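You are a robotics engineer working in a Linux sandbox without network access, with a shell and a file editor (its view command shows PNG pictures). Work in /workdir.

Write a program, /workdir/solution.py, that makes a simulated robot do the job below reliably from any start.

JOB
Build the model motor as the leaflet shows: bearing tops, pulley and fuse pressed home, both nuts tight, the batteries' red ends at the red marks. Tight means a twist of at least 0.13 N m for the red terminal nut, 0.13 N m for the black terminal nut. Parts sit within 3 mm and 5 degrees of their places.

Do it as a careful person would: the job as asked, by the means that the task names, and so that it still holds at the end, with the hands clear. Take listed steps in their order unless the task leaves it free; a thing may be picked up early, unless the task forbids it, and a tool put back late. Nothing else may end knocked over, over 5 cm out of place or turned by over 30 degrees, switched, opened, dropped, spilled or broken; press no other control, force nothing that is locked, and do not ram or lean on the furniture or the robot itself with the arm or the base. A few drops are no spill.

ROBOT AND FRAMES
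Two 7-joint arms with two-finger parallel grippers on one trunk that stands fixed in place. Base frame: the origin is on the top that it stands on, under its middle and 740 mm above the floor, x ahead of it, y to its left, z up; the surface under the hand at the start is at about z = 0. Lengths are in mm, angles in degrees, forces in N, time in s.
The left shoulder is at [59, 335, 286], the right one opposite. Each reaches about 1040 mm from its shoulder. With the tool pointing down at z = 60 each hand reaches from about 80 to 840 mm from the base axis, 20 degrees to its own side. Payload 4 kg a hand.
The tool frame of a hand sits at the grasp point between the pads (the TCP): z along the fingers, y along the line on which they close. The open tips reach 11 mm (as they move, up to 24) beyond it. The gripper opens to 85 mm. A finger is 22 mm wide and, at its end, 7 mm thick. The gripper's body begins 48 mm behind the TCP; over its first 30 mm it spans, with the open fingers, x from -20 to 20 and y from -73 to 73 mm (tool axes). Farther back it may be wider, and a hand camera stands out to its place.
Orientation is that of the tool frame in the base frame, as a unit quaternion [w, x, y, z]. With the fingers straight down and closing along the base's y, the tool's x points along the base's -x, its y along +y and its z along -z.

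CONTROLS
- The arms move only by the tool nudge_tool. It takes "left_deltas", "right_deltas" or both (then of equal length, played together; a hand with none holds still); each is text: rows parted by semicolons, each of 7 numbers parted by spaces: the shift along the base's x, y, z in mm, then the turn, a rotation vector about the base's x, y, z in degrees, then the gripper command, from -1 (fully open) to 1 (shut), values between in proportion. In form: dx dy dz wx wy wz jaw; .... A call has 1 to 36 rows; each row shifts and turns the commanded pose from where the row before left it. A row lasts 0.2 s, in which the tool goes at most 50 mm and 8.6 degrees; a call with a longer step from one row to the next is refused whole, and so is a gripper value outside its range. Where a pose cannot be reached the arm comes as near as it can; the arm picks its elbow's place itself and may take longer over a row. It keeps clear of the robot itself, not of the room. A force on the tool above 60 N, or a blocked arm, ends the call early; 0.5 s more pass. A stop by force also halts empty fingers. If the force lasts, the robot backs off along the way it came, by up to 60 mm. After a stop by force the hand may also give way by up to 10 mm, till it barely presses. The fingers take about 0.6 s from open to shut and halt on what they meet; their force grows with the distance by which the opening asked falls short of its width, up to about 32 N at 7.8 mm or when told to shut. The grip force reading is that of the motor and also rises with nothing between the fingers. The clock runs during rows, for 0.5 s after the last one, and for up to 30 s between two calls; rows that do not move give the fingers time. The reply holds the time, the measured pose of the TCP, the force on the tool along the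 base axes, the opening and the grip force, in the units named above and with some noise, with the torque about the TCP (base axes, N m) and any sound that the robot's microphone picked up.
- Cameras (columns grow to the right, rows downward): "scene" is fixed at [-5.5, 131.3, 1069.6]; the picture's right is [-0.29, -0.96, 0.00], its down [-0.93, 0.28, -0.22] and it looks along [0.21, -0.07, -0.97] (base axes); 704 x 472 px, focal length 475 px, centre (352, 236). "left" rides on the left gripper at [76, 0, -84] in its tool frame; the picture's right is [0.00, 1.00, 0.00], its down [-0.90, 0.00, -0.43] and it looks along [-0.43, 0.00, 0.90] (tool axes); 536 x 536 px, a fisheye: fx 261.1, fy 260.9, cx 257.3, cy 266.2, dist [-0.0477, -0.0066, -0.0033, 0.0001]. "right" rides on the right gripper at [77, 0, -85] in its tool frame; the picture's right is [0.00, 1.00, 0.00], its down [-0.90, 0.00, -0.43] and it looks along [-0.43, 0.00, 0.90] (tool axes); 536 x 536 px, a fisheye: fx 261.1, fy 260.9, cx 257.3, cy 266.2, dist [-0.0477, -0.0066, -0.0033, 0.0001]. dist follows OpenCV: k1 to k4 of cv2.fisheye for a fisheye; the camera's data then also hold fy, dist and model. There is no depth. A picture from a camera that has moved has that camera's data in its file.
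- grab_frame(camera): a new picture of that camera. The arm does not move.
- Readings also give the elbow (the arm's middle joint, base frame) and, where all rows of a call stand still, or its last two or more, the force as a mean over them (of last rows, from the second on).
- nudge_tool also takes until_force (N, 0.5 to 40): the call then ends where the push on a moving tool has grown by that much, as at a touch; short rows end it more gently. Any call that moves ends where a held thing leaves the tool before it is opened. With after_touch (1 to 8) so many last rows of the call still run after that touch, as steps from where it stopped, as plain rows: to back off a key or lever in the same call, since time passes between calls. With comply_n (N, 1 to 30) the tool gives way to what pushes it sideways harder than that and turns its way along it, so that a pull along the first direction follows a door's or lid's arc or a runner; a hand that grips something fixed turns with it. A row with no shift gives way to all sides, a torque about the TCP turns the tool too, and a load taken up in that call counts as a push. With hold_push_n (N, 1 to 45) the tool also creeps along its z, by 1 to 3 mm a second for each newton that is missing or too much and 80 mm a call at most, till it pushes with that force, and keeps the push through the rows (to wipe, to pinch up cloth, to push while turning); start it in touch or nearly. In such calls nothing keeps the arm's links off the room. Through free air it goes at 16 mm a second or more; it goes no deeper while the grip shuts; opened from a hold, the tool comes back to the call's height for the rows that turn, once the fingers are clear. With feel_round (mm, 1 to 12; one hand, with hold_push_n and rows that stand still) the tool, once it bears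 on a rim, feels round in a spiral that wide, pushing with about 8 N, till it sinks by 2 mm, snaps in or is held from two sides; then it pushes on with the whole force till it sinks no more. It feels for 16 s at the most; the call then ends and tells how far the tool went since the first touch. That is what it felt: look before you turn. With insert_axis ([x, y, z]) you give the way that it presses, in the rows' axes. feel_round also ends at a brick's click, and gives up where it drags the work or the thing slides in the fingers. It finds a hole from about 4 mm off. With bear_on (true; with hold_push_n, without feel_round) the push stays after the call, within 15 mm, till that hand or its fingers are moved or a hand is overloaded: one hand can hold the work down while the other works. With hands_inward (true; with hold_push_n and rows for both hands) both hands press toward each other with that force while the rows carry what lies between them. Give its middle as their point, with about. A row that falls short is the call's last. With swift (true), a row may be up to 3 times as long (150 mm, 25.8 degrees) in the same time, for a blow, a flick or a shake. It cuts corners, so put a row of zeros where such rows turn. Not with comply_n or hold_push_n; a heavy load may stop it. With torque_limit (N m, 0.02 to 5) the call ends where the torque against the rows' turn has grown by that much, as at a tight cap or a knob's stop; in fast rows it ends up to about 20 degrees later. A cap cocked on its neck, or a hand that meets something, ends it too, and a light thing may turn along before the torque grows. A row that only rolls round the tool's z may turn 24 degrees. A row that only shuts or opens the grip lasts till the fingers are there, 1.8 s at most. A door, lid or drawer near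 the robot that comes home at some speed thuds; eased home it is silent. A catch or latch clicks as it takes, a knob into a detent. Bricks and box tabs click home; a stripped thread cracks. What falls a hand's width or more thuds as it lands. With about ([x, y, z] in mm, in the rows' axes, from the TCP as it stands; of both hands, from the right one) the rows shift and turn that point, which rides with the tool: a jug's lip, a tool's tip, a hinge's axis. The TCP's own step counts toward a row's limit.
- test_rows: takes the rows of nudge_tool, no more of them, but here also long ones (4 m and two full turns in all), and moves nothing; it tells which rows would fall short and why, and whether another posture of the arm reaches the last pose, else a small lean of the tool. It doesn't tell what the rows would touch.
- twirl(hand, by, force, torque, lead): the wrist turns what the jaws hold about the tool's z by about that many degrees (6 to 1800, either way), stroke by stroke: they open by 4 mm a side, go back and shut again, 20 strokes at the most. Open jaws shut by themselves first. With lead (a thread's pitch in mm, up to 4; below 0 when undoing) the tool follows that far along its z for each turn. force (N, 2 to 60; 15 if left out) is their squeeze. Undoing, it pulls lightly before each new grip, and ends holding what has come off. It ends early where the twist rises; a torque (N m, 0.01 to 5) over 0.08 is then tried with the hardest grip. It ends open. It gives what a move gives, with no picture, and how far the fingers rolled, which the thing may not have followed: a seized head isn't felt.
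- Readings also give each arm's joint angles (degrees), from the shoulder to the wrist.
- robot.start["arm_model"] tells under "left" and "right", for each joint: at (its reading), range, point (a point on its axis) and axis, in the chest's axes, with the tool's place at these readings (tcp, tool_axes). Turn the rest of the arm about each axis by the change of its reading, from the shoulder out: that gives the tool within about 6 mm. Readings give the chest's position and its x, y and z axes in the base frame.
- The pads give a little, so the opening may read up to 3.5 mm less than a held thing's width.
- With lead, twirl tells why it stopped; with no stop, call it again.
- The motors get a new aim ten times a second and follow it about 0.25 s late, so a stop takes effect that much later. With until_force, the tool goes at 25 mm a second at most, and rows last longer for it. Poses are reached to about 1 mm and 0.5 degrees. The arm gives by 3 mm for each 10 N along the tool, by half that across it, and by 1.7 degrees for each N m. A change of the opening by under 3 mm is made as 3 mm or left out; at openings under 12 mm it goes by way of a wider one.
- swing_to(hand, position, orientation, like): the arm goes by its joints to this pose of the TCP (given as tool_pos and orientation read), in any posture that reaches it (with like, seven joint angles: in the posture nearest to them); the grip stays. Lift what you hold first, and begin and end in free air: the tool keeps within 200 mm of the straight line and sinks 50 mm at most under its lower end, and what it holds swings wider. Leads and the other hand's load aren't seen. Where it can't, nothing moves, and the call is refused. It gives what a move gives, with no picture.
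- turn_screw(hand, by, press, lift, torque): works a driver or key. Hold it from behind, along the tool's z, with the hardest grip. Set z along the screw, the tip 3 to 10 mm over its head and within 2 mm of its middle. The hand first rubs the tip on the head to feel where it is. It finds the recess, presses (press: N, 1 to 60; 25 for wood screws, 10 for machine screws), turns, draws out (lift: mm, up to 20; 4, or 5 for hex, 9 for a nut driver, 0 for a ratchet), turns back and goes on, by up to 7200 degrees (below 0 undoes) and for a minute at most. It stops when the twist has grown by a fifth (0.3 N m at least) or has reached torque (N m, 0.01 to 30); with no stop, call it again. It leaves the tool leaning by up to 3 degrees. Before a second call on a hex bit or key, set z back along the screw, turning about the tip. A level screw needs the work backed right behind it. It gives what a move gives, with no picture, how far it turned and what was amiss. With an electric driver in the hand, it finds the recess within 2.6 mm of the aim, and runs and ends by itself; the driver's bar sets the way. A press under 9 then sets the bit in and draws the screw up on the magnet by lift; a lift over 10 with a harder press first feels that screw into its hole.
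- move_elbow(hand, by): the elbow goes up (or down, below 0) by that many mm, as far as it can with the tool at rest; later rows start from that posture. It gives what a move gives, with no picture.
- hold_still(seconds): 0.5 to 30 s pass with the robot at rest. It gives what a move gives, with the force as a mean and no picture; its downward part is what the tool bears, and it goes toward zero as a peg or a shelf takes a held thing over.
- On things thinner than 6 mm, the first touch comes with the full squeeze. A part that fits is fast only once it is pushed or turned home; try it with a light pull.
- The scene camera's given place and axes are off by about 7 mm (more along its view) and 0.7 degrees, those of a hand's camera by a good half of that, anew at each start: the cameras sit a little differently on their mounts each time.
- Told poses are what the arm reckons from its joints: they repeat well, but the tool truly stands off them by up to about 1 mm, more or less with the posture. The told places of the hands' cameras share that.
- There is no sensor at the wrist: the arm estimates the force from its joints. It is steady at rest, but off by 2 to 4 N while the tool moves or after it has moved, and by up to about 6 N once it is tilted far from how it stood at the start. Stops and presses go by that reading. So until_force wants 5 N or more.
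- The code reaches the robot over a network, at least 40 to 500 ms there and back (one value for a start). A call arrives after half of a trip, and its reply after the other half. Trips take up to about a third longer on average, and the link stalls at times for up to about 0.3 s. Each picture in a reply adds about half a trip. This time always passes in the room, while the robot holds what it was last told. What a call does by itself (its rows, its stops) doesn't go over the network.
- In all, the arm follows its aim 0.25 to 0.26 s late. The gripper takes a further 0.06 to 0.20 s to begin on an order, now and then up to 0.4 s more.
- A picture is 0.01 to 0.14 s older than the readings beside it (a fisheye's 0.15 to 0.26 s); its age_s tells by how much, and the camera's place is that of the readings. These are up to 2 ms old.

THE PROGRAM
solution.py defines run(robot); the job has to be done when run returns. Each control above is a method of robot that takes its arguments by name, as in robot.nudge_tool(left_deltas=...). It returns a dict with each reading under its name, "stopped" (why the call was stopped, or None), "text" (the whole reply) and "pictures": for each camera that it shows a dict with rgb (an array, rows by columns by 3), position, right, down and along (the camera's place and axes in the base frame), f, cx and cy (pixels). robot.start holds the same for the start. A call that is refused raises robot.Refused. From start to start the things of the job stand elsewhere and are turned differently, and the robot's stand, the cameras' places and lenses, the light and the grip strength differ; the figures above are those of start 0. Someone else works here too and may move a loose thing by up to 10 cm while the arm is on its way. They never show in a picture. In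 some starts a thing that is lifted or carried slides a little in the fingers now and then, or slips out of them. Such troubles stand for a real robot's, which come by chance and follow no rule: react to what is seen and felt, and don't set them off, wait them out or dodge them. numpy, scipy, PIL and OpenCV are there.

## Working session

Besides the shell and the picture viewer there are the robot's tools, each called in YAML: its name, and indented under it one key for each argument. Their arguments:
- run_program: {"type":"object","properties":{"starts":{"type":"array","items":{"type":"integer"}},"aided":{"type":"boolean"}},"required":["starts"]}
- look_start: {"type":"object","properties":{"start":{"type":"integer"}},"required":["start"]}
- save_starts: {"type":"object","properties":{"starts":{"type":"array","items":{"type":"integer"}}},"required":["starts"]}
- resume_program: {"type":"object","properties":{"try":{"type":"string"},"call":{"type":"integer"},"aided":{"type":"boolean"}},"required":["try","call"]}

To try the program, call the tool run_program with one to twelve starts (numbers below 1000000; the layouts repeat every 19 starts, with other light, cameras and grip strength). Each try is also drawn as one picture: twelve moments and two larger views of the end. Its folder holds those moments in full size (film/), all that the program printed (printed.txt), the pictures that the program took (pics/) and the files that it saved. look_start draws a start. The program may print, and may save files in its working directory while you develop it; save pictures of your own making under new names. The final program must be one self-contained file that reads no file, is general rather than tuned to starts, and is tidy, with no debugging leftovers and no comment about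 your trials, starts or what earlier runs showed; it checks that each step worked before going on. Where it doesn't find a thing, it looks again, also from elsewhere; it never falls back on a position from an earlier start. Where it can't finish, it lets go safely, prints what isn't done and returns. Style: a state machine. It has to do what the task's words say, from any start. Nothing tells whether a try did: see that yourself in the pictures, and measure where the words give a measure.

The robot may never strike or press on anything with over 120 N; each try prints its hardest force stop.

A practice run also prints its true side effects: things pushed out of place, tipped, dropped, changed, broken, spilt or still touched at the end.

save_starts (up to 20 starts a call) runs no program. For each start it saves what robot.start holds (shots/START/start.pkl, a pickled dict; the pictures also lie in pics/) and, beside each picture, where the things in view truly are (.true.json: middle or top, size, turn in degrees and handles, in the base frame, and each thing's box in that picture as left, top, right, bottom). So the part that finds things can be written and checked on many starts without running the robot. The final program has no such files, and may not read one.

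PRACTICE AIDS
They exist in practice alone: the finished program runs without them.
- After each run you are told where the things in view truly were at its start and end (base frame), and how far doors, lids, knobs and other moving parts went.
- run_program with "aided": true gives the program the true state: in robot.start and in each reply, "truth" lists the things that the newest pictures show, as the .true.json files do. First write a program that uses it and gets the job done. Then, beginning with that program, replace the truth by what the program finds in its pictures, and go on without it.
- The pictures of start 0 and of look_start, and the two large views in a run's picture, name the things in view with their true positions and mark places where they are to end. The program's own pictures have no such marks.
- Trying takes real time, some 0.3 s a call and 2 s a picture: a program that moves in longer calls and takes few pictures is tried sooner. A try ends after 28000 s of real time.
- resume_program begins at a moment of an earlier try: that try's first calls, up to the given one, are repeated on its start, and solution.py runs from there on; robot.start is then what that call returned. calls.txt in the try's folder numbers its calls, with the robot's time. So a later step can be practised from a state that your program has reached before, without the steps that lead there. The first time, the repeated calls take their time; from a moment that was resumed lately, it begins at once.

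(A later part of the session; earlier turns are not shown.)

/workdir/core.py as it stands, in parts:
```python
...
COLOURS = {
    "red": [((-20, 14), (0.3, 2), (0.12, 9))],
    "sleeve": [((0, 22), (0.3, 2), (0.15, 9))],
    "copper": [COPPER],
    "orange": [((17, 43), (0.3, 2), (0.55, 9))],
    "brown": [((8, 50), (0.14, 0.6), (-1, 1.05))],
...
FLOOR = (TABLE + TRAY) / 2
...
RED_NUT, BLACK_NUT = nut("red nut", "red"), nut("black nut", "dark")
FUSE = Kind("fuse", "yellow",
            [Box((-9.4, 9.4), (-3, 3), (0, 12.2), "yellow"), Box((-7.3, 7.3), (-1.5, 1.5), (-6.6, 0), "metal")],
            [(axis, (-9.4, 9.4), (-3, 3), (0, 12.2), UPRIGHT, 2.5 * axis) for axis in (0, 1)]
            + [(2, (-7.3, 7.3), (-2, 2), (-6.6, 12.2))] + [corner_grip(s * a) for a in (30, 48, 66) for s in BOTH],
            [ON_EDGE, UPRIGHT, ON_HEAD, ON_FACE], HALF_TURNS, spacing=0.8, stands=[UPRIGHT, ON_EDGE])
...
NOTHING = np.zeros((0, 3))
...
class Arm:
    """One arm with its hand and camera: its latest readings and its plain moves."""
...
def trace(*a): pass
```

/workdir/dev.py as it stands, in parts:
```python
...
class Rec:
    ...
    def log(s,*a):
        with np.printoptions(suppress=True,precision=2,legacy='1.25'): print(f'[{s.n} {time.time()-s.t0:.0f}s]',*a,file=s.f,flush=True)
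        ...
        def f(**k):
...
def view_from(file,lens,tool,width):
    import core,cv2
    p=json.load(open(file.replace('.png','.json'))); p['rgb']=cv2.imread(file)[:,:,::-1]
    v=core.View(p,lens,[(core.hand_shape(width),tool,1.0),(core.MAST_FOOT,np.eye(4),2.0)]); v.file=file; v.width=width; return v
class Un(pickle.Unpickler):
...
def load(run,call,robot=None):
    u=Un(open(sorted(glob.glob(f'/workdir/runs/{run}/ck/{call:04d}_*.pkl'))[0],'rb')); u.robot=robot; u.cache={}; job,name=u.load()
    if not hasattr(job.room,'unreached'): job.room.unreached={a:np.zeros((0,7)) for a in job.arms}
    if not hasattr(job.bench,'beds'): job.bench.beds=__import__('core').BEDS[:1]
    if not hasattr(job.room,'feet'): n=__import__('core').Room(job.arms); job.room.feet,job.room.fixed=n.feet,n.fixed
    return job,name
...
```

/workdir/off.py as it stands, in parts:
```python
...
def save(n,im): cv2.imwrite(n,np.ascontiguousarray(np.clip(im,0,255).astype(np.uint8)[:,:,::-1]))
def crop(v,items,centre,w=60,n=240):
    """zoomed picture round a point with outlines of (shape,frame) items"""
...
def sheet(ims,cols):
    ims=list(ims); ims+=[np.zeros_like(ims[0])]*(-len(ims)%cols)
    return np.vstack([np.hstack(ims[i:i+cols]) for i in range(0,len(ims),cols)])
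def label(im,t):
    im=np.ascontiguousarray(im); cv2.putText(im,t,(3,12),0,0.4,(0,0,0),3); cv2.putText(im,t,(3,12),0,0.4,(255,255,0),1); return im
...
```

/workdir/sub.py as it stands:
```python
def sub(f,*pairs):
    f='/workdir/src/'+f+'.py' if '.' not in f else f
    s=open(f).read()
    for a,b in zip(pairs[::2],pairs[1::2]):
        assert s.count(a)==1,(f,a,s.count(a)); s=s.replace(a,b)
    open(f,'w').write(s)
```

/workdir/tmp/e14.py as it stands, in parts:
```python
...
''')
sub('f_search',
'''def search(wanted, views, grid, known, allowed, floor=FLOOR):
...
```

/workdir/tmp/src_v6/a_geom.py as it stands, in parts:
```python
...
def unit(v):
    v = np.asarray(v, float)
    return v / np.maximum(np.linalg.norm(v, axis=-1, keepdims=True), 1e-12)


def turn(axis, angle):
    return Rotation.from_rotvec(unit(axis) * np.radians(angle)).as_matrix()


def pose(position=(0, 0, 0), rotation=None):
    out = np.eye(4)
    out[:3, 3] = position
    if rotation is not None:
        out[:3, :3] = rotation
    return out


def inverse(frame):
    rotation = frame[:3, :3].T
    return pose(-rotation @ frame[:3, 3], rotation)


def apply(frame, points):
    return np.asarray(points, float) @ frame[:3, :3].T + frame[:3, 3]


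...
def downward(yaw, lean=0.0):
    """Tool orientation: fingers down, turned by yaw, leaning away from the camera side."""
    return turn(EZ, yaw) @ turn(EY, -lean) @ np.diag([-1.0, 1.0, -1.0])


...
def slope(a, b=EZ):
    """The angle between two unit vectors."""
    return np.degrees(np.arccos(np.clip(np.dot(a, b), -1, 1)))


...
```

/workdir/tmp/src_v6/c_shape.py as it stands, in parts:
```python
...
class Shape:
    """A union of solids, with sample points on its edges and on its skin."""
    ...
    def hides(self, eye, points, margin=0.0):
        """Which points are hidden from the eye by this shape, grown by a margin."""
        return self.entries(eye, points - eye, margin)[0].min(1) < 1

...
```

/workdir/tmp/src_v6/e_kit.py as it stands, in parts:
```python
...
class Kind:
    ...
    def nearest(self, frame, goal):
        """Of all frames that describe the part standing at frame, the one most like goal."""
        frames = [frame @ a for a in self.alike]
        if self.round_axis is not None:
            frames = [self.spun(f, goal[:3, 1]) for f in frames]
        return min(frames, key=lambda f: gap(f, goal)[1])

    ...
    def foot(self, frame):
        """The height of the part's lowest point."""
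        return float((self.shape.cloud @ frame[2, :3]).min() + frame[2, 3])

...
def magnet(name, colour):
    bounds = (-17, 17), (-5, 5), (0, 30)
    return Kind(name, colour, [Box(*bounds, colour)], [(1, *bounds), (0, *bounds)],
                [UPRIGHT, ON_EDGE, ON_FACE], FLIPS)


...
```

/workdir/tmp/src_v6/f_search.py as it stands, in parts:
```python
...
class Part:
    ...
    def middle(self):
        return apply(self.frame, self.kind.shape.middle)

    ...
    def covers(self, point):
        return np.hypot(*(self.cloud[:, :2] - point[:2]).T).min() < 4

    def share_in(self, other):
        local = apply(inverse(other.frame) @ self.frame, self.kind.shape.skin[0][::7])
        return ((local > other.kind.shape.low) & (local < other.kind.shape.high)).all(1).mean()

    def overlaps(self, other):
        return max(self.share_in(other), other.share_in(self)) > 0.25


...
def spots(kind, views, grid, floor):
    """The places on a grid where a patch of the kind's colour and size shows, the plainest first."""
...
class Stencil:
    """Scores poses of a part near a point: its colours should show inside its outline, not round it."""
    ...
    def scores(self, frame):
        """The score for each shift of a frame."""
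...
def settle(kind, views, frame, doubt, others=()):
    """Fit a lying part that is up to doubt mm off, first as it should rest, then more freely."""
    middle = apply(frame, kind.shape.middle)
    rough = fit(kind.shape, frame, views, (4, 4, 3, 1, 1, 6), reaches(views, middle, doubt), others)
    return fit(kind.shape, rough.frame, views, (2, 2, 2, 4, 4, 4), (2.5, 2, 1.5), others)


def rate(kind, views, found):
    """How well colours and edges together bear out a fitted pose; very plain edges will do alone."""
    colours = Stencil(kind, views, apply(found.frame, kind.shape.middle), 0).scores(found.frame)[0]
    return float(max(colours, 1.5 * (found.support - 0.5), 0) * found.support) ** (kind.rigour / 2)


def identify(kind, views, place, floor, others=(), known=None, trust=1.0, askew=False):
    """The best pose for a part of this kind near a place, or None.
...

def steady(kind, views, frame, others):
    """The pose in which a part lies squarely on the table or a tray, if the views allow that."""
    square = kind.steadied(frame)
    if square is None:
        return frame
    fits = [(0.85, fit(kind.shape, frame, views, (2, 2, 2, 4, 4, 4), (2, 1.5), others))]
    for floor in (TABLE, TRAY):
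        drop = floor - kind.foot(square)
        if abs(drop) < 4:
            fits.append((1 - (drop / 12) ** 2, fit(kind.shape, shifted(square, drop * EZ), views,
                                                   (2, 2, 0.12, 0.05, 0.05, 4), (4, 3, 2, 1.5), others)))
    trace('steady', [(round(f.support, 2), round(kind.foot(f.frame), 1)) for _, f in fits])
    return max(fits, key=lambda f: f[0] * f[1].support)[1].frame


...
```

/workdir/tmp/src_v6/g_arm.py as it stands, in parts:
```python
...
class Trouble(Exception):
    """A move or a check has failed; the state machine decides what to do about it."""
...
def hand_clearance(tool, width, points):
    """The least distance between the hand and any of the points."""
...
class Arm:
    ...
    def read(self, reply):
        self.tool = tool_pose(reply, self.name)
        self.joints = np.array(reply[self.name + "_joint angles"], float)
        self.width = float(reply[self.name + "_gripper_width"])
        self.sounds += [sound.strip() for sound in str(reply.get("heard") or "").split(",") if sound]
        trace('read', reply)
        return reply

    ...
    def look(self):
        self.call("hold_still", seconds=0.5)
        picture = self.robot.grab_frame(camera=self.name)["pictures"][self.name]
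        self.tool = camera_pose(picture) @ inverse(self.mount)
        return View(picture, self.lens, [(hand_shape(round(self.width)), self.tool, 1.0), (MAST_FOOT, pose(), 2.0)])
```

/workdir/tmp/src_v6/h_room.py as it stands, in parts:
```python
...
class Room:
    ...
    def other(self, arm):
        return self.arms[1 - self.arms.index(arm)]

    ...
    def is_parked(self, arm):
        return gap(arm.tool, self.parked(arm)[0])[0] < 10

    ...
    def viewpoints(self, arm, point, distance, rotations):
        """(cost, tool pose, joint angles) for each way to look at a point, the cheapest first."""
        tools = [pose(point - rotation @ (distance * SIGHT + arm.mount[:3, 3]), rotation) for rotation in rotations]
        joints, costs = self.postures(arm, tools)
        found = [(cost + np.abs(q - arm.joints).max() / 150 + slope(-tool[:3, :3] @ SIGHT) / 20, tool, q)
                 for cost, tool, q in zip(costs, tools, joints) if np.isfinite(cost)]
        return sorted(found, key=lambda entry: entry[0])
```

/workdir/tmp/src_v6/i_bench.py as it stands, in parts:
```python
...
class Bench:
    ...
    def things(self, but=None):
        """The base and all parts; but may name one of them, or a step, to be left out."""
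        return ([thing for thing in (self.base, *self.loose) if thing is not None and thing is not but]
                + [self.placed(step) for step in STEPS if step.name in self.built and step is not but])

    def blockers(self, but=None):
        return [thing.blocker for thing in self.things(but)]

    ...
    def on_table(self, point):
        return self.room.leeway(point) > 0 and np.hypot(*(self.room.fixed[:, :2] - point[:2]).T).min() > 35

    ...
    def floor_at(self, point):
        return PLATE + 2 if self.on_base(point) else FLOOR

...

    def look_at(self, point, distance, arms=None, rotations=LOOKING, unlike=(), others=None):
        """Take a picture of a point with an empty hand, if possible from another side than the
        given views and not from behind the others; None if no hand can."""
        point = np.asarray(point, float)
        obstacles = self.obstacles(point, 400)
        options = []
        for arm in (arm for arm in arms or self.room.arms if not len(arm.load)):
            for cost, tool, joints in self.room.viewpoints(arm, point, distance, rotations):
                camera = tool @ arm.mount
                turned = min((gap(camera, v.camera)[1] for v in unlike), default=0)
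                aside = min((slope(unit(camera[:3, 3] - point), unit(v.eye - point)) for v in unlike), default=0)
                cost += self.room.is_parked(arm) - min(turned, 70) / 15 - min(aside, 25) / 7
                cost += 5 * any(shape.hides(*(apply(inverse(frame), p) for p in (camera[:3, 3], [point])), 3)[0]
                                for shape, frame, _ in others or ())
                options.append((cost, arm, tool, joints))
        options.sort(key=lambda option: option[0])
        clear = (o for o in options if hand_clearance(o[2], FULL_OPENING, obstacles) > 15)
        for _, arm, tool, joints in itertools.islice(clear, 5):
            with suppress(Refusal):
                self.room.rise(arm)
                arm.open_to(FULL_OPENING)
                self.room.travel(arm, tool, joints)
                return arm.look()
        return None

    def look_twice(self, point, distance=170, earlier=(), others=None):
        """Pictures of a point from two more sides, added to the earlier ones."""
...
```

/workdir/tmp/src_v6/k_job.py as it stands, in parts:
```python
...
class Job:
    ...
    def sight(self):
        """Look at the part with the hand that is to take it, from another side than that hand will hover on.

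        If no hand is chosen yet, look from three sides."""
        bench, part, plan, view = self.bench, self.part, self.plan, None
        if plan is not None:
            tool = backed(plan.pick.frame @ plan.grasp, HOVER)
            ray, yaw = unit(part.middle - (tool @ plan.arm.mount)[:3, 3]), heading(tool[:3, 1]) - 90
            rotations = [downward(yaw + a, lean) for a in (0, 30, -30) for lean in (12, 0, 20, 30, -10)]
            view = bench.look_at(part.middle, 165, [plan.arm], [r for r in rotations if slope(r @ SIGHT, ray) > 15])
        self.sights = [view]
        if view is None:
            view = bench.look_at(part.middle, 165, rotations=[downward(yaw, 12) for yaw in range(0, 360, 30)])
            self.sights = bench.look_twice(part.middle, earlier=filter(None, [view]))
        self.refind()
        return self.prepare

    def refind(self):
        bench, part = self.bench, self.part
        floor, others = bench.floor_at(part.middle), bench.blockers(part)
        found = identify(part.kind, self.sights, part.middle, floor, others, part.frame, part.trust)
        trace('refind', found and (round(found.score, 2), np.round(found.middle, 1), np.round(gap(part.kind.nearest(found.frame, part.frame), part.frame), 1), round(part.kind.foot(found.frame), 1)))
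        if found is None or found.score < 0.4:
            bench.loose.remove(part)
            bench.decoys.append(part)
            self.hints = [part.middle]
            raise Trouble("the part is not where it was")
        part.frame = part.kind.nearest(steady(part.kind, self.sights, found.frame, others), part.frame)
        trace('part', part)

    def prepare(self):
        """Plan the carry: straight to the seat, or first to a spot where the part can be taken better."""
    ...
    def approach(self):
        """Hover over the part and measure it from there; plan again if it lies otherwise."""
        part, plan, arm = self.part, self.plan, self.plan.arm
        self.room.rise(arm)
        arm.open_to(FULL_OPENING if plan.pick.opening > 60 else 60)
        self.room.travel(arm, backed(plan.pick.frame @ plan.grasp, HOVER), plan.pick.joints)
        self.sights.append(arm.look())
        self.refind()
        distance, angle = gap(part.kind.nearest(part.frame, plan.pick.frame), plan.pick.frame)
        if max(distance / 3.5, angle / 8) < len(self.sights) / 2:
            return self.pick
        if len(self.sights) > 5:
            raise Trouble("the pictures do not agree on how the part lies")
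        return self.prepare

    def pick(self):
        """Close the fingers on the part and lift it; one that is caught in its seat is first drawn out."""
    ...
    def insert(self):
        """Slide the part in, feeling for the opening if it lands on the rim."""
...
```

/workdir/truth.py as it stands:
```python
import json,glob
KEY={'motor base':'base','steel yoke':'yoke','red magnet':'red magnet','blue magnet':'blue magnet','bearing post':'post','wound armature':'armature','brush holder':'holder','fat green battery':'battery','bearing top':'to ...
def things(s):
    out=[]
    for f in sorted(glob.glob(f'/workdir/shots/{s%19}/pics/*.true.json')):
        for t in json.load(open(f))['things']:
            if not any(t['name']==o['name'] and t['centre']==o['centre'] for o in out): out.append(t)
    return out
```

View /workdir/tmp/a.png

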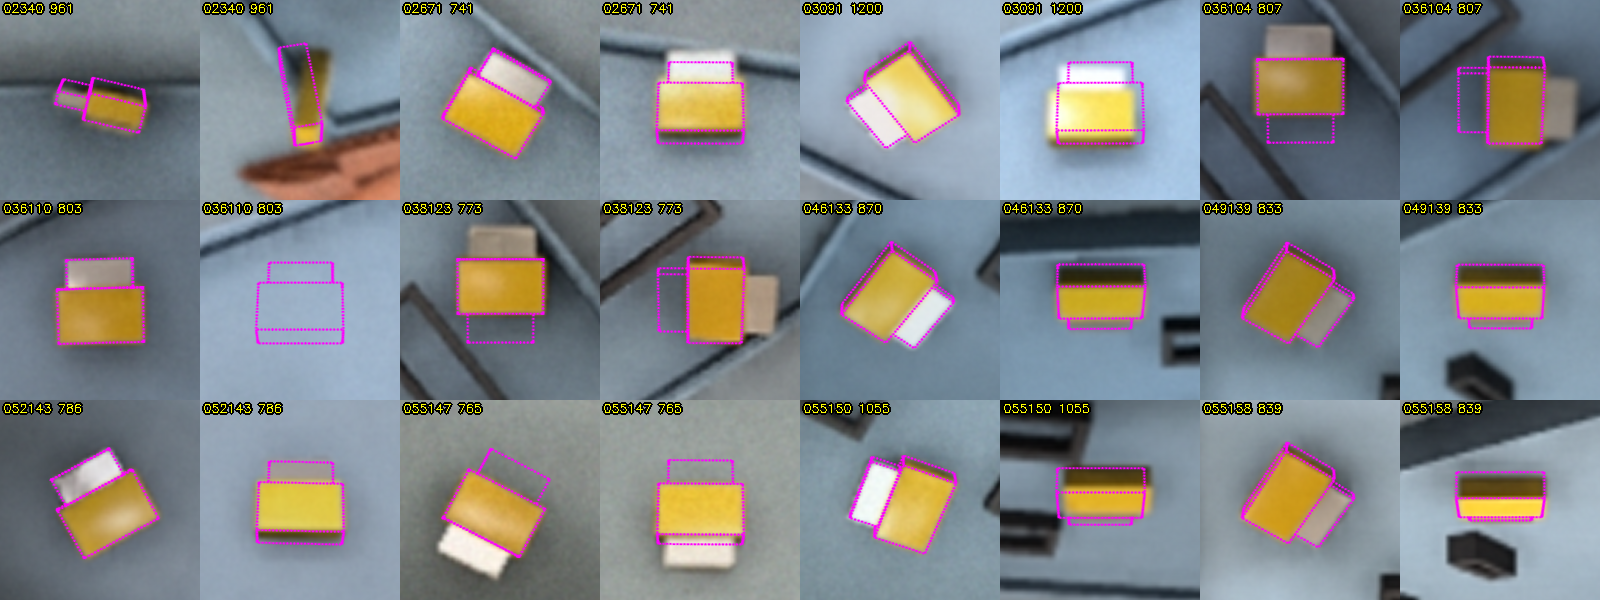

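```bash
cd /workdir && cat > tmp/e1.py <<'EOF'
import sys; sys.path.insert(0,'/workdir')
from sub import sub
sub('i_bench','''    def look_at(self, point, distance, arms=None, rotations=LOOKING, unlike=(), others=None):
        """Take a picture of a point with an empty hand, if possible from another side than the
        given views and not from behind the others; None if no hand can."""
        point = np.asarray(point, float)
        obstacles = self.obstacles(point, 400)
        options = []
        for arm in (arm for arm in arms or self.room.arms if not len(arm.load)):
            for cost, tool, joints in self.room.viewpoints(arm, point, distance, rotations):
                camera = tool @ arm.mount
                turned = min((gap(camera, v.camera)[1] for v in unlike), default=0)
                aside = min((slope(unit(camera[:3, 3] - point), unit(v.eye - point)) for v in unlike), default=0)
                cost += self.room.is_parked(arm) - min(turned, 70) / 15 - min(aside, 25) / 7
                cost += 5 * any(shape.hides(*(apply(inverse(frame), p) for p in (camera[:3, 3], [point])), 3)[0]
                                for shape, frame, _ in others or ())
                options.append((cost, arm, tool, joints))
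        options.sort(key=lambda option: option[0])
        clear = (o for o in options if hand_clearance(o[2], FULL_OPENING, obstacles) > 15)
        for _, arm, tool, joints in itertools.islice(clear, 5):
''','''    def look_at(self, point, distance, arms=None, rotations=LOOKING, unlike=(), others=None):
        """Take a picture of a point with an empty hand, if possible from another side than the given
        views and not from behind the others, in a cramped place from farther off; None if no hand can."""
        def drawback(camera):
            turned = min((gap(camera, v.camera)[1] for v in unlike), default=0)
            aside = min((slope(unit(camera[:3, 3] - point), unit(v.eye - point)) for v in unlike), default=0)
            hidden = any(shape.hides(*(apply(inverse(frame), p) for p in (camera[:3, 3], [point])), 3)[0]
                         for shape, frame, _ in others or ())
            return 5 * hidden - min(turned, 70) / 15 - min(aside, 25) / 7

        point = np.asarray(point, float)
        obstacles, options = self.obstacles(point, 400), []
        for farther in (0, 50, 100):
            options += [(cost + farther / 30 + self.room.is_parked(arm) + drawback(tool @ arm.mount), arm, tool, joints)
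                        for arm in arms or self.room.arms if not len(arm.load)
                        for cost, tool, joints in self.room.viewpoints(arm, point, distance + farther, rotations)]
            options.sort(key=lambda option: option[0])
            clear = [*itertools.islice((o for o in options if hand_clearance(o[2], FULL_OPENING, obstacles) > 15), 5)]
            if len(clear) >= 4:
                break
        for _, arm, tool, joints in clear:
''')
sub('e_kit','''[(1, *bounds), (0, *bounds)],''','''[(axis, *bounds) for axis in (1, 0, 2)],''')
sub('f_search','''        return max(self.share_in(other), other.share_in(self)) > 0.25
''','''        return np.linalg.norm(self.middle - other.middle) < 3 or max(self.share_in(other), other.share_in(self)) > 0.25
''','''def steady(kind''','''def unreversed(frame, views):
    """Of a lying fuse's pose and its reverse, which look much alike, the one at which the blade shows."""
    head, blade = (Shape([solid], FUSE.shape.spacing) for solid in FUSE.shape.solids)
    frames = [frame, frame @ pose(EZ * head.high, turn(EY, 180))] if abs(frame[2, 2]) < 0.5 else [frame]
    return max(frames, key=lambda f: fit(blade, f, views, [0.5] * 6, (2.5, 1.5), [(head, f, 0.5)]).support)


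def steady(kind''')
sub('k_job','''        self.sights = [view]
        if view is None:
            view = bench.look_at(part.middle, 165, rotations=[downward(yaw, 12) for yaw in range(0, 360, 30)])
            self.sights = bench.look_twice(part.middle, earlier=filter(None, [view]))
        self.refind()
        return self.prepare

    def refind(self):
        bench, part = self.bench, self.part
        floor, others = bench.floor_at(part.middle), bench.blockers(part)
        found = identify(part.kind, self.sights, part.middle, floor, others, part.frame, part.trust)
        trace('refind', found and (round(found.score, 2), np.round(found.middle, 1), np.round(gap(part.kind.nearest(found.frame, part.frame), part.frame), 1), round(part.kind.foot(found.frame), 1)))
        if found is None or found.score < 0.4:
            bench.loose.remove(part)
            bench.decoys.append(part)
            self.hints = [part.middle]
            raise Trouble("the part is not where it was")
        part.frame = part.kind.nearest(steady(part.kind, self.sights, found.frame, others), part.frame)
        trace('part', part)
''','''        self.sights = list(filter(None, [view]))
        if view is None or not self.refind():
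            view = view or bench.look_at(part.middle, 165, rotations=[downward(yaw, 12) for yaw in range(0, 360, 30)])
            self.sights = bench.look_twice(part.middle, earlier=filter(None, [view]))
            if not self.refind():
                self.lose()
        return self.prepare

    def refind(self):
        """Measure the part in the pictures just taken; tells whether they show it about where it was."""
        bench, part = self.bench, self.part
        floor, others = bench.floor_at(part.middle), bench.blockers(part)
        found = identify(part.kind, self.sights, part.middle, floor, others, part.frame, part.trust)
        trace('refind', found and (round(found.score, 2), np.round(found.middle, 1), np.round(gap(part.kind.nearest(found.frame, part.frame), part.frame), 1), round(part.kind.foot(found.frame), 1)))
        if found is None or found.score < 0.4:
            return False
        frame = unreversed(found.frame, self.sights) if part.kind is FUSE else found.frame
        part.frame = part.kind.nearest(steady(part.kind, self.sights, frame, others), part.frame)
        trace('part', part)
        return True

    def lose(self):
        self.bench.loose.remove(self.part)
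        self.bench.decoys.append(self.part)
        self.hints = [self.part.middle]
        raise Trouble("the part is not where it was")
''','''        self.sights.append(arm.look())
        self.refind()
''','''        self.sights.append(arm.look())
        if not self.refind():
            self.lose()
''','''        """Look at the part with the hand that is to take it, from another side than that hand will hover on.

        If no hand is chosen yet, look from three sides."""''','''        """Look at the part with the hand that is to take it, from another side than that hand will hover on.

        If no hand is chosen yet, or that picture leaves a doubt, look from three sides."""''')
EOF
python3 tmp/e1.py && ./py tmp/lint.py; ./lg 055_start147 1330 1480 'inhand|colour|steady|search|stock|first|stop' | cut -c1-200 | head -40; ./lg 055_start147 2000 3170 'inhand|colour|steady|search|stock|first|stop' | cut -c1-200 | head -90
```

```text
CHK 2136 print(f"{name}: {trouble}")
CHK 2646 print("Not done: " + ", ".join(undone) if undone else "The motor is built.")
UNUSED local plug_in step
UNUSED def press
UNUSED def pinch
UNUSED def tighten
2651
1343 == choose fuse
1343 == sight fuse
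1349 refind (0.42, ([ 339.4, -509.7, 11.7]), ([13.8, 96.6]), 2.2)
1349 == prepare fuse
1349 plan right 3.85 18.8 33 [0, 0] [-28.3 0. 2.8] STAGE
1349 == approach fuse
1355 refind (0.29, ([ 341.7, -511.1, 2.6]), ([ 7.1, 139.2]), -0.5)
1355 TROUBLE the part is not where it was
1355 == recover fuse
1455 == choose fuse
1455 == sight fuse
1470 refind (0.0, ([291.7, 5.1, 32.5]), ([6.5, 1.6]), 22.8)
1470 TROUBLE the part is not where it was
1470 == recover fuse
2007 == choose fuse
2007 == sight fuse
2023 refind (0.0, ([ 347.1, -593.2, 7. ]), ([3.2, 4. ]), -3.0)
2023 TROUBLE the part is not where it was
2023 == recover fuse
2530 == choose fuse
2530 == sight fuse
2546 refind (0.29, ([ 172.8, -532.2, 10.7]), ([ 7.4, 75.2]), 1.3)
2546 TROUBLE the part is not where it was
2546 == recover fuse
3054 == choose fuse
3054 == sight fuse
3069 refind (0.48, ([ 135.9, -114.2, 10.4]), ([ 13.7, 116.4]), 1.0)
3069 == prepare fuse
3069 plan left 4.57 18.8 33 [45, 45] [ 0. 15.7 -14.1] STAGE
3069 == approach fuse
3075 refind (0.48, ([ 135.9, -114.2, 10.4]), ([0.8, 0.5]), 0.9)
3075 == pick fuse
3079 closed 19.2 18.8 [-0. 0.2 -0.4]
3081 grasp 0.83 [-0. 0.1 0. ]
3082 == set_down fuse
3087 hold 0.83 0.80 0.78 0.0
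3089 set 5.72
3091 == choose fuse
3091 == sight fuse
3108 refind (1.0, ([ 423.5, -103.9, 3.2]), ([2.1, 1.3]), -0.0)
3108 == prepare fuse
3108 plan left 2.05 18.8 33 [0, 0] [ 0. -22.5 6.1] STAGE
3108 == approach fuse
3114 refind (0.95, ([ 423.4, -103.9, 3.2]), ([0.2, 1.2]), -0.1)
3114 == pick fuse
3118 touched [ 0.6 -1. 2.2] 6.77 -0.27
3120 closed 18.9 18.8 [-0.4 -0.3 1.4]
3122 grasp 0.56 [ 0.04 0.18 -0. ]
3123 == set_down fuse
3127 hold 0.71 0.28 0.29 -0.1
3129 set 0.10
3131 == choose fuse
3131 == sight fuse
3137 refind (1.02, ([ 135.1, -115. , 2.7]), ([0.3, 0.5]), -0.4)
3137 == prepare fuse
3137 plan left 4.92 18.8 33 [53, 37] [ 0. -21.3 21.1] 
3137 == approach fuse
3145 refind (0.59, ([ 135.1, -115. , 2.9]), ([0.1, 0.5]), -0.2)
3145 == pick fuse
3149 touched [-1.4 -0.1 0.7] 6.62 -0.28
3151 closed 0.0 18.8 [-0.5 -0.1 0. ]
3153 TROUBLE the fingers did not close on the part
3153 == recover fuse
3154 == choose fuse
3154 == sight fuse
3160 refind (0.0, ([ 135.1, -115. , 3. ]), ([0., 0.]), -0.0)
3160 TROUBLE the part is not where it was
3160 == recover fuse
```

```bash
cd /workdir && python3 - <<'EOF'
import sys; sys.path.insert(0,'/workdir')
from sub import sub
sub('k_job','''        step, across, rim = self.step, self.bench.base.frame[:3, :2], self.step.depth - 0.6
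''','''        across, rim = self.bench.base.frame[:3, :2], self.step.depth - 0.6
''')
EOF
cat > tmp/fhead.py <<'EOF'
from off import *
import dev
S=pickle.load(open('tmp/fset.pkl','rb')); ims=[]
for run,call,frame,vs,fl in S:
    if abs(frame[2,1])>0.8: continue
    V=[dev.view_from(*x) for x in vs]; row=[]
    for views in [[v] for v in V[:3]]+[V[:3]]:
        ft=settle(FUSE,views,frame,3.4); col=Stencil(FUSE,views,apply(ft.frame,FUSE.shape.middle),0).scores(ft.frame)[0]
        row.append('%.2f/%.2f=%.2f'%(ft.support,col,rate(FUSE,views,ft)))
    print(run,call,np.round(frame[2,:3],1),' '.join(row))
    if frame[2,2]<-0.5 and len(ims)<16: ims+=[label(crop(v,m,apply(frame,FUSE.shape.middle),35,200),'%s %d'%(run[:3]+run[9:],call)) for v in V[:2] for m in ([],[(FUSE.shape,frame)])]
save('tmp/a.png',sheet(ims,8))
EOF
./py tmp/fhead.py
```

```text
022_start20 2448 [-1.  0. -0.] 0.78/0.82=0.80 0.79/0.57=0.67 0.79/0.52=0.64 0.71/0.62=0.66
023_start40 961 [-1. -0. -0.] 0.59/0.62=0.61 0.59/0.62=0.61 0.67/0.20=0.42 0.62/0.52=0.57
023_start40 1021 [-0.  0.  1.] 0.44/0.55=0.49 0.69/0.57=0.63 0.64/0.75=0.69
023_start40 1082 [-0.2  0.1  1. ] 0.81/0.62=0.71 0.76/0.62=0.69 0.77/0.61=0.68 0.75/0.62=0.68
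038_start128 886 [-1.  0. -0.] 0.73/0.37=0.52 0.72/0.58=0.65 0.77/0.69=0.73 0.66/0.53=0.59
038_start128 914 [ 1. -0.  0.] 0.79/0.81=0.80 0.87/0.59=0.72 0.78/0.67=0.73
043_start127 972 [-0. -0.  1.] 0.89/0.81=0.85 0.82/0.72=0.77 0.90/0.72=0.80 0.82/0.73=0.77
043_start127 1038 [-0.  0.  1.] 0.92/0.84=0.88 0.92/0.78=0.85 0.71/0.79=0.75
046_start130 746 [-0.  -0.1  1. ] 0.79/0.84=0.82 0.86/0.73=0.80 0.79/0.78=0.78
046_start131 844 [ 0. -0.  1.] 0.91/0.77=0.84 0.86/0.73=0.79 0.83/0.75=0.79
046_start131 918 [ 0. -0.  1.] 0.81/0.78=0.80 0.90/0.64=0.76 0.82/0.68=0.75
046_start133 912 [0. 0. 1.] 0.82/0.89=0.85 0.92/0.85=0.88 0.92/0.84=0.88 0.81/0.81=0.81
046_start136 897 [-0. -0.  1.] 0.88/0.79=0.83 0.81/0.83=0.82 0.81/0.76=0.78
046_start136 918 [-0. -0.  1.] 0.87/0.82=0.85 0.85/0.80=0.83 0.82/0.86=0.84
049_start139 864 [-0. -0.  1.] 0.86/0.77=0.81 0.73/0.38=0.53 0.77/0.57=0.67
049_start167 1252 [-0. -0.  1.] 0.90/0.84=0.87 0.80/0.63=0.71 0.80/0.73=0.76
052_start141 950 [0. 0. 1.] 0.86/0.81=0.84 0.77/0.39=0.56 0.78/0.60=0.69
052_start141 1076 [-0. -0.  1.] 0.94/0.85=0.89 0.77/0.80=0.79 0.86/0.83=0.84
052_start146 921 [ 0.  0. -1.] 0.80/0.53=0.66 0.65/0.28=0.43 0.85/0.45=0.67 0.75/0.42=0.56
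052_start146 958 [-0.  0. -1.] 0.73/0.15=0.50 0.62/0.36=0.48 0.83/0.73=0.78 0.65/0.39=0.50
052_start146 995 [ 0. -0. -1.] 0.59/0.28=0.40 0.55/0.33=0.42 0.86/0.74=0.80 0.62/0.42=0.51
052_start146 1032 [-0.  0. -1.] 0.84/0.60=0.71 0.75/0.30=0.53 0.83/0.31=0.63 0.73/0.38=0.53
052_start146 1069 [-0.  0. -1.] 0.82/0.53=0.66 0.76/0.33=0.54 0.84/0.34=0.66 0.77/0.38=0.56
052_start146 1106 [-0. -0. -1.] 0.74/0.62=0.68 0.55/0.34=0.43 0.66/0.10=0.40 0.59/0.32=0.44
052_start146 1143 [ 0. -0. -1.] 0.82/0.20=0.62 0.49/0.40=0.44 0.80/0.62=0.70 0.64/0.38=0.49
052_start146 1181 [ 0.  0. -1.] 0.83/0.78=0.81 0.48/0.38=0.42 0.79/0.39=0.59 0.69/0.48=0.57
052_start146 1218 [-0. -0. -1.] 0.83/0.61=0.71 0.69/0.24=0.44 0.84/0.24=0.65 0.76/0.35=0.54
052_start146 1255 [-0. -0. -1.] 0.71/0.53=0.62 0.66/0.39=0.51 0.78/0.38=0.57 0.68/0.41=0.53
052_start186 866 [ 0. -0.  1.] 0.83/0.83=0.83 0.81/0.90=0.86 0.76/0.81=0.79
055_start147 3075 [ 0.  0. -1.] 0.84/0.65=0.74 0.54/0.21=0.33 0.64/0.28=0.43 0.64/0.38=0.50
055_start150 1086 [-0. -0.  1.] 0.94/0.49=0.79 0.84/0.42=0.66 0.89/0.45=0.72
055_start158 872 [ 0. -0.  1.] 0.91/0.70=0.79 0.82/0.57=0.69 0.83/0.64=0.73
```

View /workdir/tmp/a.png

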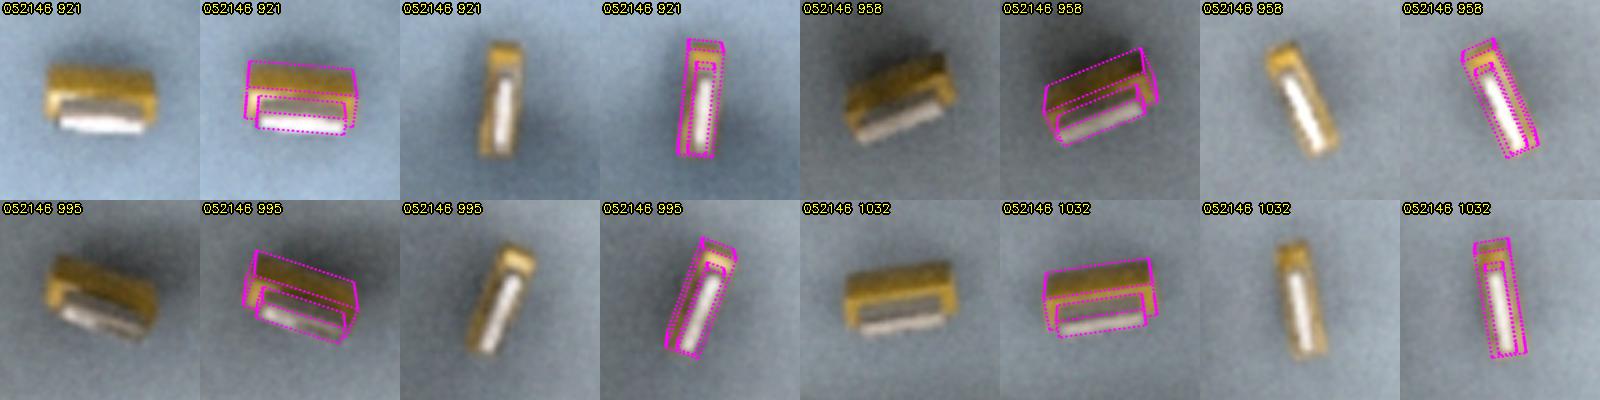

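```bash
cd /workdir && python3 - <<'EOF'
import sys; sys.path.insert(0,'/workdir')
from sub import sub
sub('d_view','''    "yellow": [((38, 72), (0.24, 2), (0.6, 9))],''','''    "yellow": [((38, 72), (0.24, 2), (0.6, 9)), ((36, 60), (0.45, 2), (0.2, 9))],''')
EOF
./py tmp/fhead.py | grep -e '-1\. *\]'
cat > tmp/ffalse.py <<'EOF'
from off import *
import dev
new=COLOURS['yellow']
for run in sys.argv[1:]:
    call=sorted(int(os.path.basename(f)[:4]) for f in glob.glob(f'/workdir/runs/{run}/ck/*.pkl'))[1]
    for box in (new[:1],new):
        COLOURS['yellow']=box
        job,name=dev.load(run,call); b=job.bench
        b.loose=[p for p in b.loose if p.kind is not FUSE]; known=b.things()
        pl=[p for p in spots(FUSE,b.views,b.ground,FLOOR) if b.on_table(p) and not any(t.covers(p) for t in known)]
        fs=[identify(FUSE,b.views,p,FLOOR,b.blockers()) for p in pl[:10]]
        print(run,name,len(pl),[(round(f.score,2),int(f.middle[0]),int(f.middle[1])) for f in fs if f and f.score>0.25],flush=True)
EOF
./py tmp/ffalse.py 055_start147 055_start149 055_start150 055_start152 055_start156 055_start157 055_start158 055_start159 055_start172 055_start173 052_start141 052_start142 052_start143 052_start144
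```

```text
052_start146 921 [ 0.  0. -1.] 0.80/0.65=0.73 0.65/0.28=0.43 0.85/0.64=0.74 0.75/0.51=0.62
052_start146 958 [-0.  0. -1.] 0.73/0.65=0.69 0.62/0.36=0.48 0.83/0.77=0.80 0.65/0.55=0.60
052_start146 995 [ 0. -0. -1.] 0.59/0.67=0.63 0.55/0.34=0.43 0.86/0.77=0.82 0.62/0.56=0.59
052_start146 1032 [-0.  0. -1.] 0.84/0.70=0.77 0.75/0.30=0.53 0.83/0.65=0.73 0.73/0.52=0.62
052_start146 1069 [-0.  0. -1.] 0.82/0.69=0.75 0.76/0.34=0.54 0.84/0.66=0.75 0.77/0.53=0.64
052_start146 1106 [-0. -0. -1.] 0.74/0.76=0.75 0.55/0.34=0.43 0.66/0.56=0.61 0.59/0.51=0.55
052_start146 1143 [ 0. -0. -1.] 0.82/0.60=0.70 0.49/0.41=0.45 0.80/0.74=0.77 0.64/0.54=0.59
052_start146 1181 [ 0.  0. -1.] 0.83/0.81=0.82 0.48/0.38=0.43 0.79/0.63=0.71 0.69/0.57=0.62
052_start146 1218 [-0. -0. -1.] 0.83/0.70=0.76 0.69/0.24=0.44 0.84/0.68=0.75 0.76/0.52=0.63
052_start146 1255 [-0. -0. -1.] 0.71/0.66=0.69 0.66/0.39=0.51 0.78/0.61=0.69 0.68/0.52=0.60
055_start147 3075 [ 0.  0. -1.] 0.84/0.77=0.81 0.54/0.24=0.36 0.64/0.61=0.63 0.64/0.54=0.59
055_start147 take_stock 66 [(np.float64(0.72), 311, 337), (np.float64(0.28), 369, -411), (np.float64(0.39), 170, -499)]
055_start147 take_stock 64 [(np.float64(0.35), 367, -410), (np.float64(0.73), 311, 337), (np.float64(0.27), 397, -352), (np.float64(0.27), 371, -498), (np.float64(0.36), 170, -499)]
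055_start149 take_stock 66 [(np.float64(0.69), 305, 262)]
055_start149 take_stock 58 [(np.float64(0.69), 305, 262), (np.float64(0.42), 420, -561)]
055_start150 take_stock 62 [(np.float64(0.81), 382, 292), (np.float64(0.38), 317, -661), (np.float64(0.37), 318, -652)]
055_start150 take_stock 55 [(np.float64(0.83), 382, 292), (np.float64(0.38), 317, -661), (np.float64(0.37), 318, -652)]
055_start152 take_stock 77 [(np.float64(0.68), 466, 339), (np.float64(0.46), 422, -457), (np.float64(0.29), 406, -532), (np.float64(0.33), 386, -520)]
055_start152 take_stock 74 [(np.float64(0.69), 466, 339), (np.float64(0.47), 416, -450), (np.float64(0.32), 406, -532)]
055_start156 take_stock 73 [(np.float64(0.81), 424, 298), (np.float64(0.44), 373, -516)]
055_start156 take_stock 74 [(np.float64(0.82), 424, 298), (np.float64(0.49), 374, -504)]
055_start157 take_stock 80 [(np.float64(0.67), 428, 329), (np.float64(0.32), 282, -224), (np.float64(0.27), 407, -533), (np.float64(0.42), 423, -453)]
055_start157 take_stock 75 [(np.float64(0.67), 428, 329), (np.float64(0.3), 282, -224), (np.float64(0.27), 404, -533), (np.float64(0.42), 417, -451)]
055_start158 take_stock 80 [(np.float64(0.76), 320, 318), (np.float64(0.3), 358, -406)]
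055_start158 take_stock 77 [(np.float64(0.76), 320, 318), (np.float64(0.36), 357, -403), (np.float64(0.54), 376, -509)]
055_start159 take_stock 52 [(np.float64(0.86), 292, 176)]
055_start159 take_stock 44 [(np.float64(0.88), 292, 176), (np.float64(0.39), 419, -557)]
055_start172 take_stock 71 [(np.float64(0.56), 455, 376), (np.float64(0.34), 403, -527), (np.float64(0.44), 424, -451)]
055_start172 take_stock 67 [(np.float64(0.56), 455, 376)]
055_start173 take_stock 88 [(np.float64(0.78), 430, 411)]
055_start173 take_stock 83 [(np.float64(0.78), 430, 411), (np.float64(0.31), 244, -154)]
052_start141 take_stock 52 [(np.float64(0.81), 411, 220)]
052_start141 take_stock 49 [(np.float64(0.81), 411, 220), (np.float64(0.4), 423, -615), (np.float64(0.29), 303, -480)]
052_start142 take_stock 105 [(np.float64(0.81), 479, 325), (np.float64(0.38), 272, -223), (np.float64(0.28), 414, -534), (np.float64(0.39), 418, -453)]
052_start142 take_stock 98 [(np.float64(0.84), 479, 325), (np.float64(0.4), 272, -223), (np.float64(0.3), 414, -534), (np.float64(0.3), 308, -299), (np.float64(0.39), 418, -453)]
052_start143 take_stock 78 [(np.float64(0.77), 364, 357), (np.float64(0.34), 280, -226), (np.float64(0.3), 416, -534)]
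052_start143 take_stock 74 [(np.float64(0.79), 364, 357), (np.float64(0.31), 280, -226), (np.float64(0.31), 413, -535)]
052_start144 take_stock 81 [(np.float64(0.78), 283, 333), (np.float64(0.3), 362, -526)]
052_start144 take_stock 74 [(np.float64(0.78), 283, 333), (np.float64(0.31), 373, -500), (np.float64(0.25), 213, -283)]
```

```bash
cd /workdir && sed -i 's/((36, 60), (0.45, 2), (0.2, 9))/((36, 60), (0.56, 2), (0.2, 9))/' src/d_view.py && ./py tmp/fhead.py | grep -e '-1\. *\]' | cut -c1-140; ./py tmp/ffalse.py 055_start149 055_start156 055_start158 055_start159 052_start141 | sed 's/np.float64//g'; ./py tmp/zw.py 90 055_start158:0030:376,-509,5 2>&1 | tail -1; ls runs/055_start158/v | head -30 | tr '\n' ' '
```

```text
052_start146 921 [ 0.  0. -1.] 0.80/0.60=0.69 0.65/0.28=0.43 0.85/0.56=0.69 0.75/0.47=0.59
052_start146 958 [-0.  0. -1.] 0.73/0.54=0.63 0.62/0.36=0.48 0.83/0.75=0.79 0.65/0.51=0.58
052_start146 995 [ 0. -0. -1.] 0.59/0.56=0.58 0.55/0.33=0.42 0.86/0.76=0.81 0.62/0.52=0.56
052_start146 1032 [-0.  0. -1.] 0.84/0.65=0.74 0.75/0.30=0.53 0.83/0.56=0.68 0.73/0.48=0.59
052_start146 1069 [-0.  0. -1.] 0.82/0.63=0.72 0.76/0.33=0.54 0.84/0.58=0.70 0.77/0.48=0.61
052_start146 1106 [-0. -0. -1.] 0.74/0.70=0.72 0.55/0.34=0.43 0.66/0.40=0.51 0.59/0.44=0.51
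052_start146 1143 [ 0. -0. -1.] 0.82/0.46=0.62 0.49/0.40=0.44 0.80/0.71=0.75 0.64/0.48=0.56
052_start146 1181 [ 0.  0. -1.] 0.83/0.79=0.81 0.48/0.38=0.42 0.79/0.54=0.66 0.69/0.53=0.60
052_start146 1218 [-0. -0. -1.] 0.83/0.66=0.74 0.69/0.24=0.44 0.84/0.58=0.69 0.76/0.47=0.60
052_start146 1255 [-0. -0. -1.] 0.71/0.60=0.65 0.66/0.39=0.51 0.78/0.55=0.65 0.68/0.48=0.57
055_start147 3075 [ 0.  0. -1.] 0.84/0.74=0.79 0.54/0.21=0.33 0.64/0.55=0.59 0.64/0.50=0.57
055_start149 take_stock 66 [((0.69), 305, 262)]
055_start149 take_stock 56 [((0.69), 305, 262), ((0.39), 420, -560)]
055_start156 take_stock 73 [((0.81), 424, 298), ((0.44), 373, -516)]
055_start156 take_stock 72 [((0.81), 424, 298), ((0.48), 373, -506)]
055_start158 take_stock 80 [((0.76), 320, 318), ((0.3), 358, -406)]
055_start158 take_stock 79 [((0.76), 320, 318), ((0.33), 358, -406)]
055_start159 take_stock 52 [((0.86), 292, 176)]
055_start159 take_stock 46 [((0.87), 292, 176), ((0.33), 415, -546)]
052_start141 take_stock 52 [((0.81), 411, 220)]
052_start141 take_stock 48 [((0.81), 411, 220), ((0.31), 418, -593), ((0.27), 310, -480)]
FileNotFoundError: [Errno 2] No such file or directory: '/workdir/runs/055_start158/v/0030.json'
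0005.json 0005.png 0008.json 0008.png 0011.json 0011.png 0014.json 0014.png 0017.json 0017.png 0022.json 0022.png 0026.json 0026.png 0031.json 0031.png 0037.json 0037.png 0042.json 0042.png 0047.json 0047.png 0053.json 0053.png 0058.json 0058.png 0064.json 0064.png 0069.json 0069.png 
```

```bash
cd /workdir && cat > tmp/n149.py <<'EOF'
from off import *
import dev,re
run='055_start149'
L=open(f'runs/{run}/log.txt').read().split('\n')
t=[l for l in L if 'TROUBLE' in l]; print('\n'.join(t[:12]))
calls=[int(re.match(r'\[(\d+)',l)[1]) for l in L if '== prepare' in l and 'magnet' in l]; print(calls)
for c in calls[-3:]:
    for f in sorted(glob.glob(f'/workdir/runs/{run}/ck/{c:04d}_*.pkl')):
        u=dev.Un(open(f,'rb')); u.robot=None; u.cache={}; job,name=u.load()
        if name!='prepare': continue
        job.part.bumps=NOTHING; t0=time.time()
        try: job.prepare(); p=job.plan; print(c,np.round(job.part.middle),p.arm.name,round(p.cost,2),p.width,p.pick.opening,job.spot is None,time.time()-t0)
        except Trouble as e: print(c,e)
EOF
./py tmp/n149.py; cat tmp/chain.py | head -40
```

```text
[210 438s] TROUBLE the left arm was stopped in row 4 (left hand): the held thing left the tool; the commanded pose is now the measured one
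[250 524s] TROUBLE a finger met something on its way down
[276 644s] TROUBLE a finger met something on its way down
[292 979s] TROUBLE there is no way to take the part
[311 1076s] TROUBLE a finger met something on its way down
[341 1297s] TROUBLE the fingers did not close on the part
[370 1376s] TROUBLE the fingers did not close on the part
[386 1555s] TROUBLE there is no way to take the part
[404 1657s] TROUBLE the fingers did not close on the part
[420 1721s] TROUBLE a finger met something on its way down
[155, 196, 240, 266, 292, 299, 327, 357, 386, 391, 410]
386 [516. 213.   5.] left 1.42 30.0 44.0 False 27.225276708602905
391 [516. 213.   5.] left 1.3 30.0 44.0 False 25.25014352798462
410 [517. 216.   5.] left 1.27 30.0 44.0 False 26.134242057800293
from off import *
import dev
run=sys.argv[1]; only=sys.argv[2:]; seen=set(); rng=np.random.default_rng(int(run[-3:]))
dev.view_from=lambda *a:None
for f in sorted(glob.glob(f'/workdir/runs/{run}/ck/*.pkl')):
    u=dev.Un(open(f,'rb')); u.robot=None; u.cache={}; job,name=u.load()
    if name!='prepare' or job.step.kind in seen or job.step.name in('blue magnet','black nut'): continue
    seen.add(job.step.kind); b=job.bench; part=job.part; k=part.kind
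    if only and k.name not in only: continue
    spot=b.free_spots(part)[1]
    for rest in k.rests:
        part.frame=k.resting(turn(EZ,rng.uniform(0,360))@rest,spot); t=time.time(); s=''
        for n in range(5):
            p,direct=plan_route(b,part,pick_station(b,part),seat_station(b,job.step,part),0.8+n)
            if p is None: s+=' NONE'; break
            s+=' %.1f%s->%s'%(p.cost,[round(slope(-(e.frame@p.grasp)[:3,2])) for e in (p.pick,p.place)],'SEAT' if direct else np.round(p.place.frame[2,:3]).astype(int))
            if direct: break
            part.frame=p.place.frame
        print(k.name,np.round(rest[2],1)+0,s,'' if direct and p else '!!!!!',round(time.time()-t),'s',flush=True)
```

```bash
cd /workdir && cat > tmp/n156.py <<'EOF'
from off import *
import dev
for run,call in (('055_start156',661),('055_start173',688)):
    job,name=dev.load(run,call); b=job.bench; room=job.room
    part=[p for p in b.loose if p.kind is BLACK_NUT][0]; point=part.middle; print(run,name,np.round(point))
    class V: pass
    def travel(arm,tool,joints): arm.t=tool
    def look(arm):
        v=V(); v.camera=arm.t@arm.mount; v.eye=v.camera[:3,3]; print('  ',arm.name,np.round(v.eye-point),round(np.linalg.norm(v.eye-point))); return v
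    room.travel=travel; room.rise=lambda a:None; Arm.open_to=lambda a,w:None; Arm.look=look
    for p in (point,np.array([125,-335,5.]),np.array([59,-260,5.]),np.array([110,380,5.]),np.array([90,0,5.]),np.array([70,70,5.])):
        t=time.time(); point=p; print(p)
        try: b.look_twice(p)
        except Trouble as e: print('   ',e)
        print('  t',round(time.time()-t,1))
EOF
./py tmp/n156.py; ./py tmp/chain.py 055_start150 'red magnet'
```

```text
055_start156 choose [ 141. -334.    9.]
[ 140.97377843 -333.53468889    9.30146869]
   left [127.  74. 163.] 220
   right [127. -74. 163.] 220
  t 0.3
[ 125. -335.    5.]
   left [127.  74. 163.] 220
   right [127. -74. 163.] 220
  t 0.1
[  59. -260.    5.]
   left [  0. 147. 163.] 220
   left [127.  74. 163.] 220
  t 0.1
[110. 380.   5.]
   left [156.  90. 201.] 270
   left [156. -90. 201.] 270
  t 0.1
[90.  0.  5.]
   left [-31.  18. 166.] 170
   left [ 69.  -0. 155.] 170
  t 0.2
[70. 70.  5.]
   left [ -0. -69. 155.] 170
   left [-35.   0. 166.] 170
  t 0.1
055_start173 take_stock [ 122. -282.    8.]
[ 122.25721951 -281.5611345     7.70163503]
   left [127.  74. 163.] 220
   left [  0. 147. 163.] 220
  t 0.1
[ 125. -335.    5.]
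   left [127.  74. 163.] 220
   right [127. -74. 163.] 220
  t 0.1
[  59. -260.    5.]
   left [ 74. 127. 163.] 220
   left [-74. 127. 163.] 220
  t 0.1
[110. 380.   5.]
   left [127.  74. 163.] 220
   left [  0. 147. 163.] 220
  t 0.1
[90.  0.  5.]
   left [ 69.  -0. 155.] 170
   left [-31. -18. 166.] 170
  t 0.1
[70. 70.  5.]
   left [ -0. -69. 155.] 170
   right [-35.   0. 166.] 170
  t 0.1
red magnet [0. 0. 1.]  0.8[0, 0]->SEAT  1 s
red magnet [0. 1. 0.]  3.5[38, 52]->[ 0  0 -1] 0.9[0, 0]->SEAT  14 s
red magnet [-1.  0.  0.]  3.4[38, 53]->SEAT  8 s
```

```bash
cd /workdir && ./py tmp/lint.py; cat stub; ./stub; cat solution.py
```

```text
CHK 2136 print(f"{name}: {trouble}")
CHK 2646 print("Not done: " + ", ".join(undone) if undone else "The motor is built.")
UNUSED def press
UNUSED def pinch
UNUSED def tighten
2651
#!/bin/sh
cd /workdir && python build.py && printf "import sys; sys.path.insert(0,'/workdir'); import dev\ndef run(robot): dev.main(robot)\n" > solution.py
2686 lines
import sys; sys.path.insert(0,'/workdir'); import dev
def run(robot): dev.main(robot)
```

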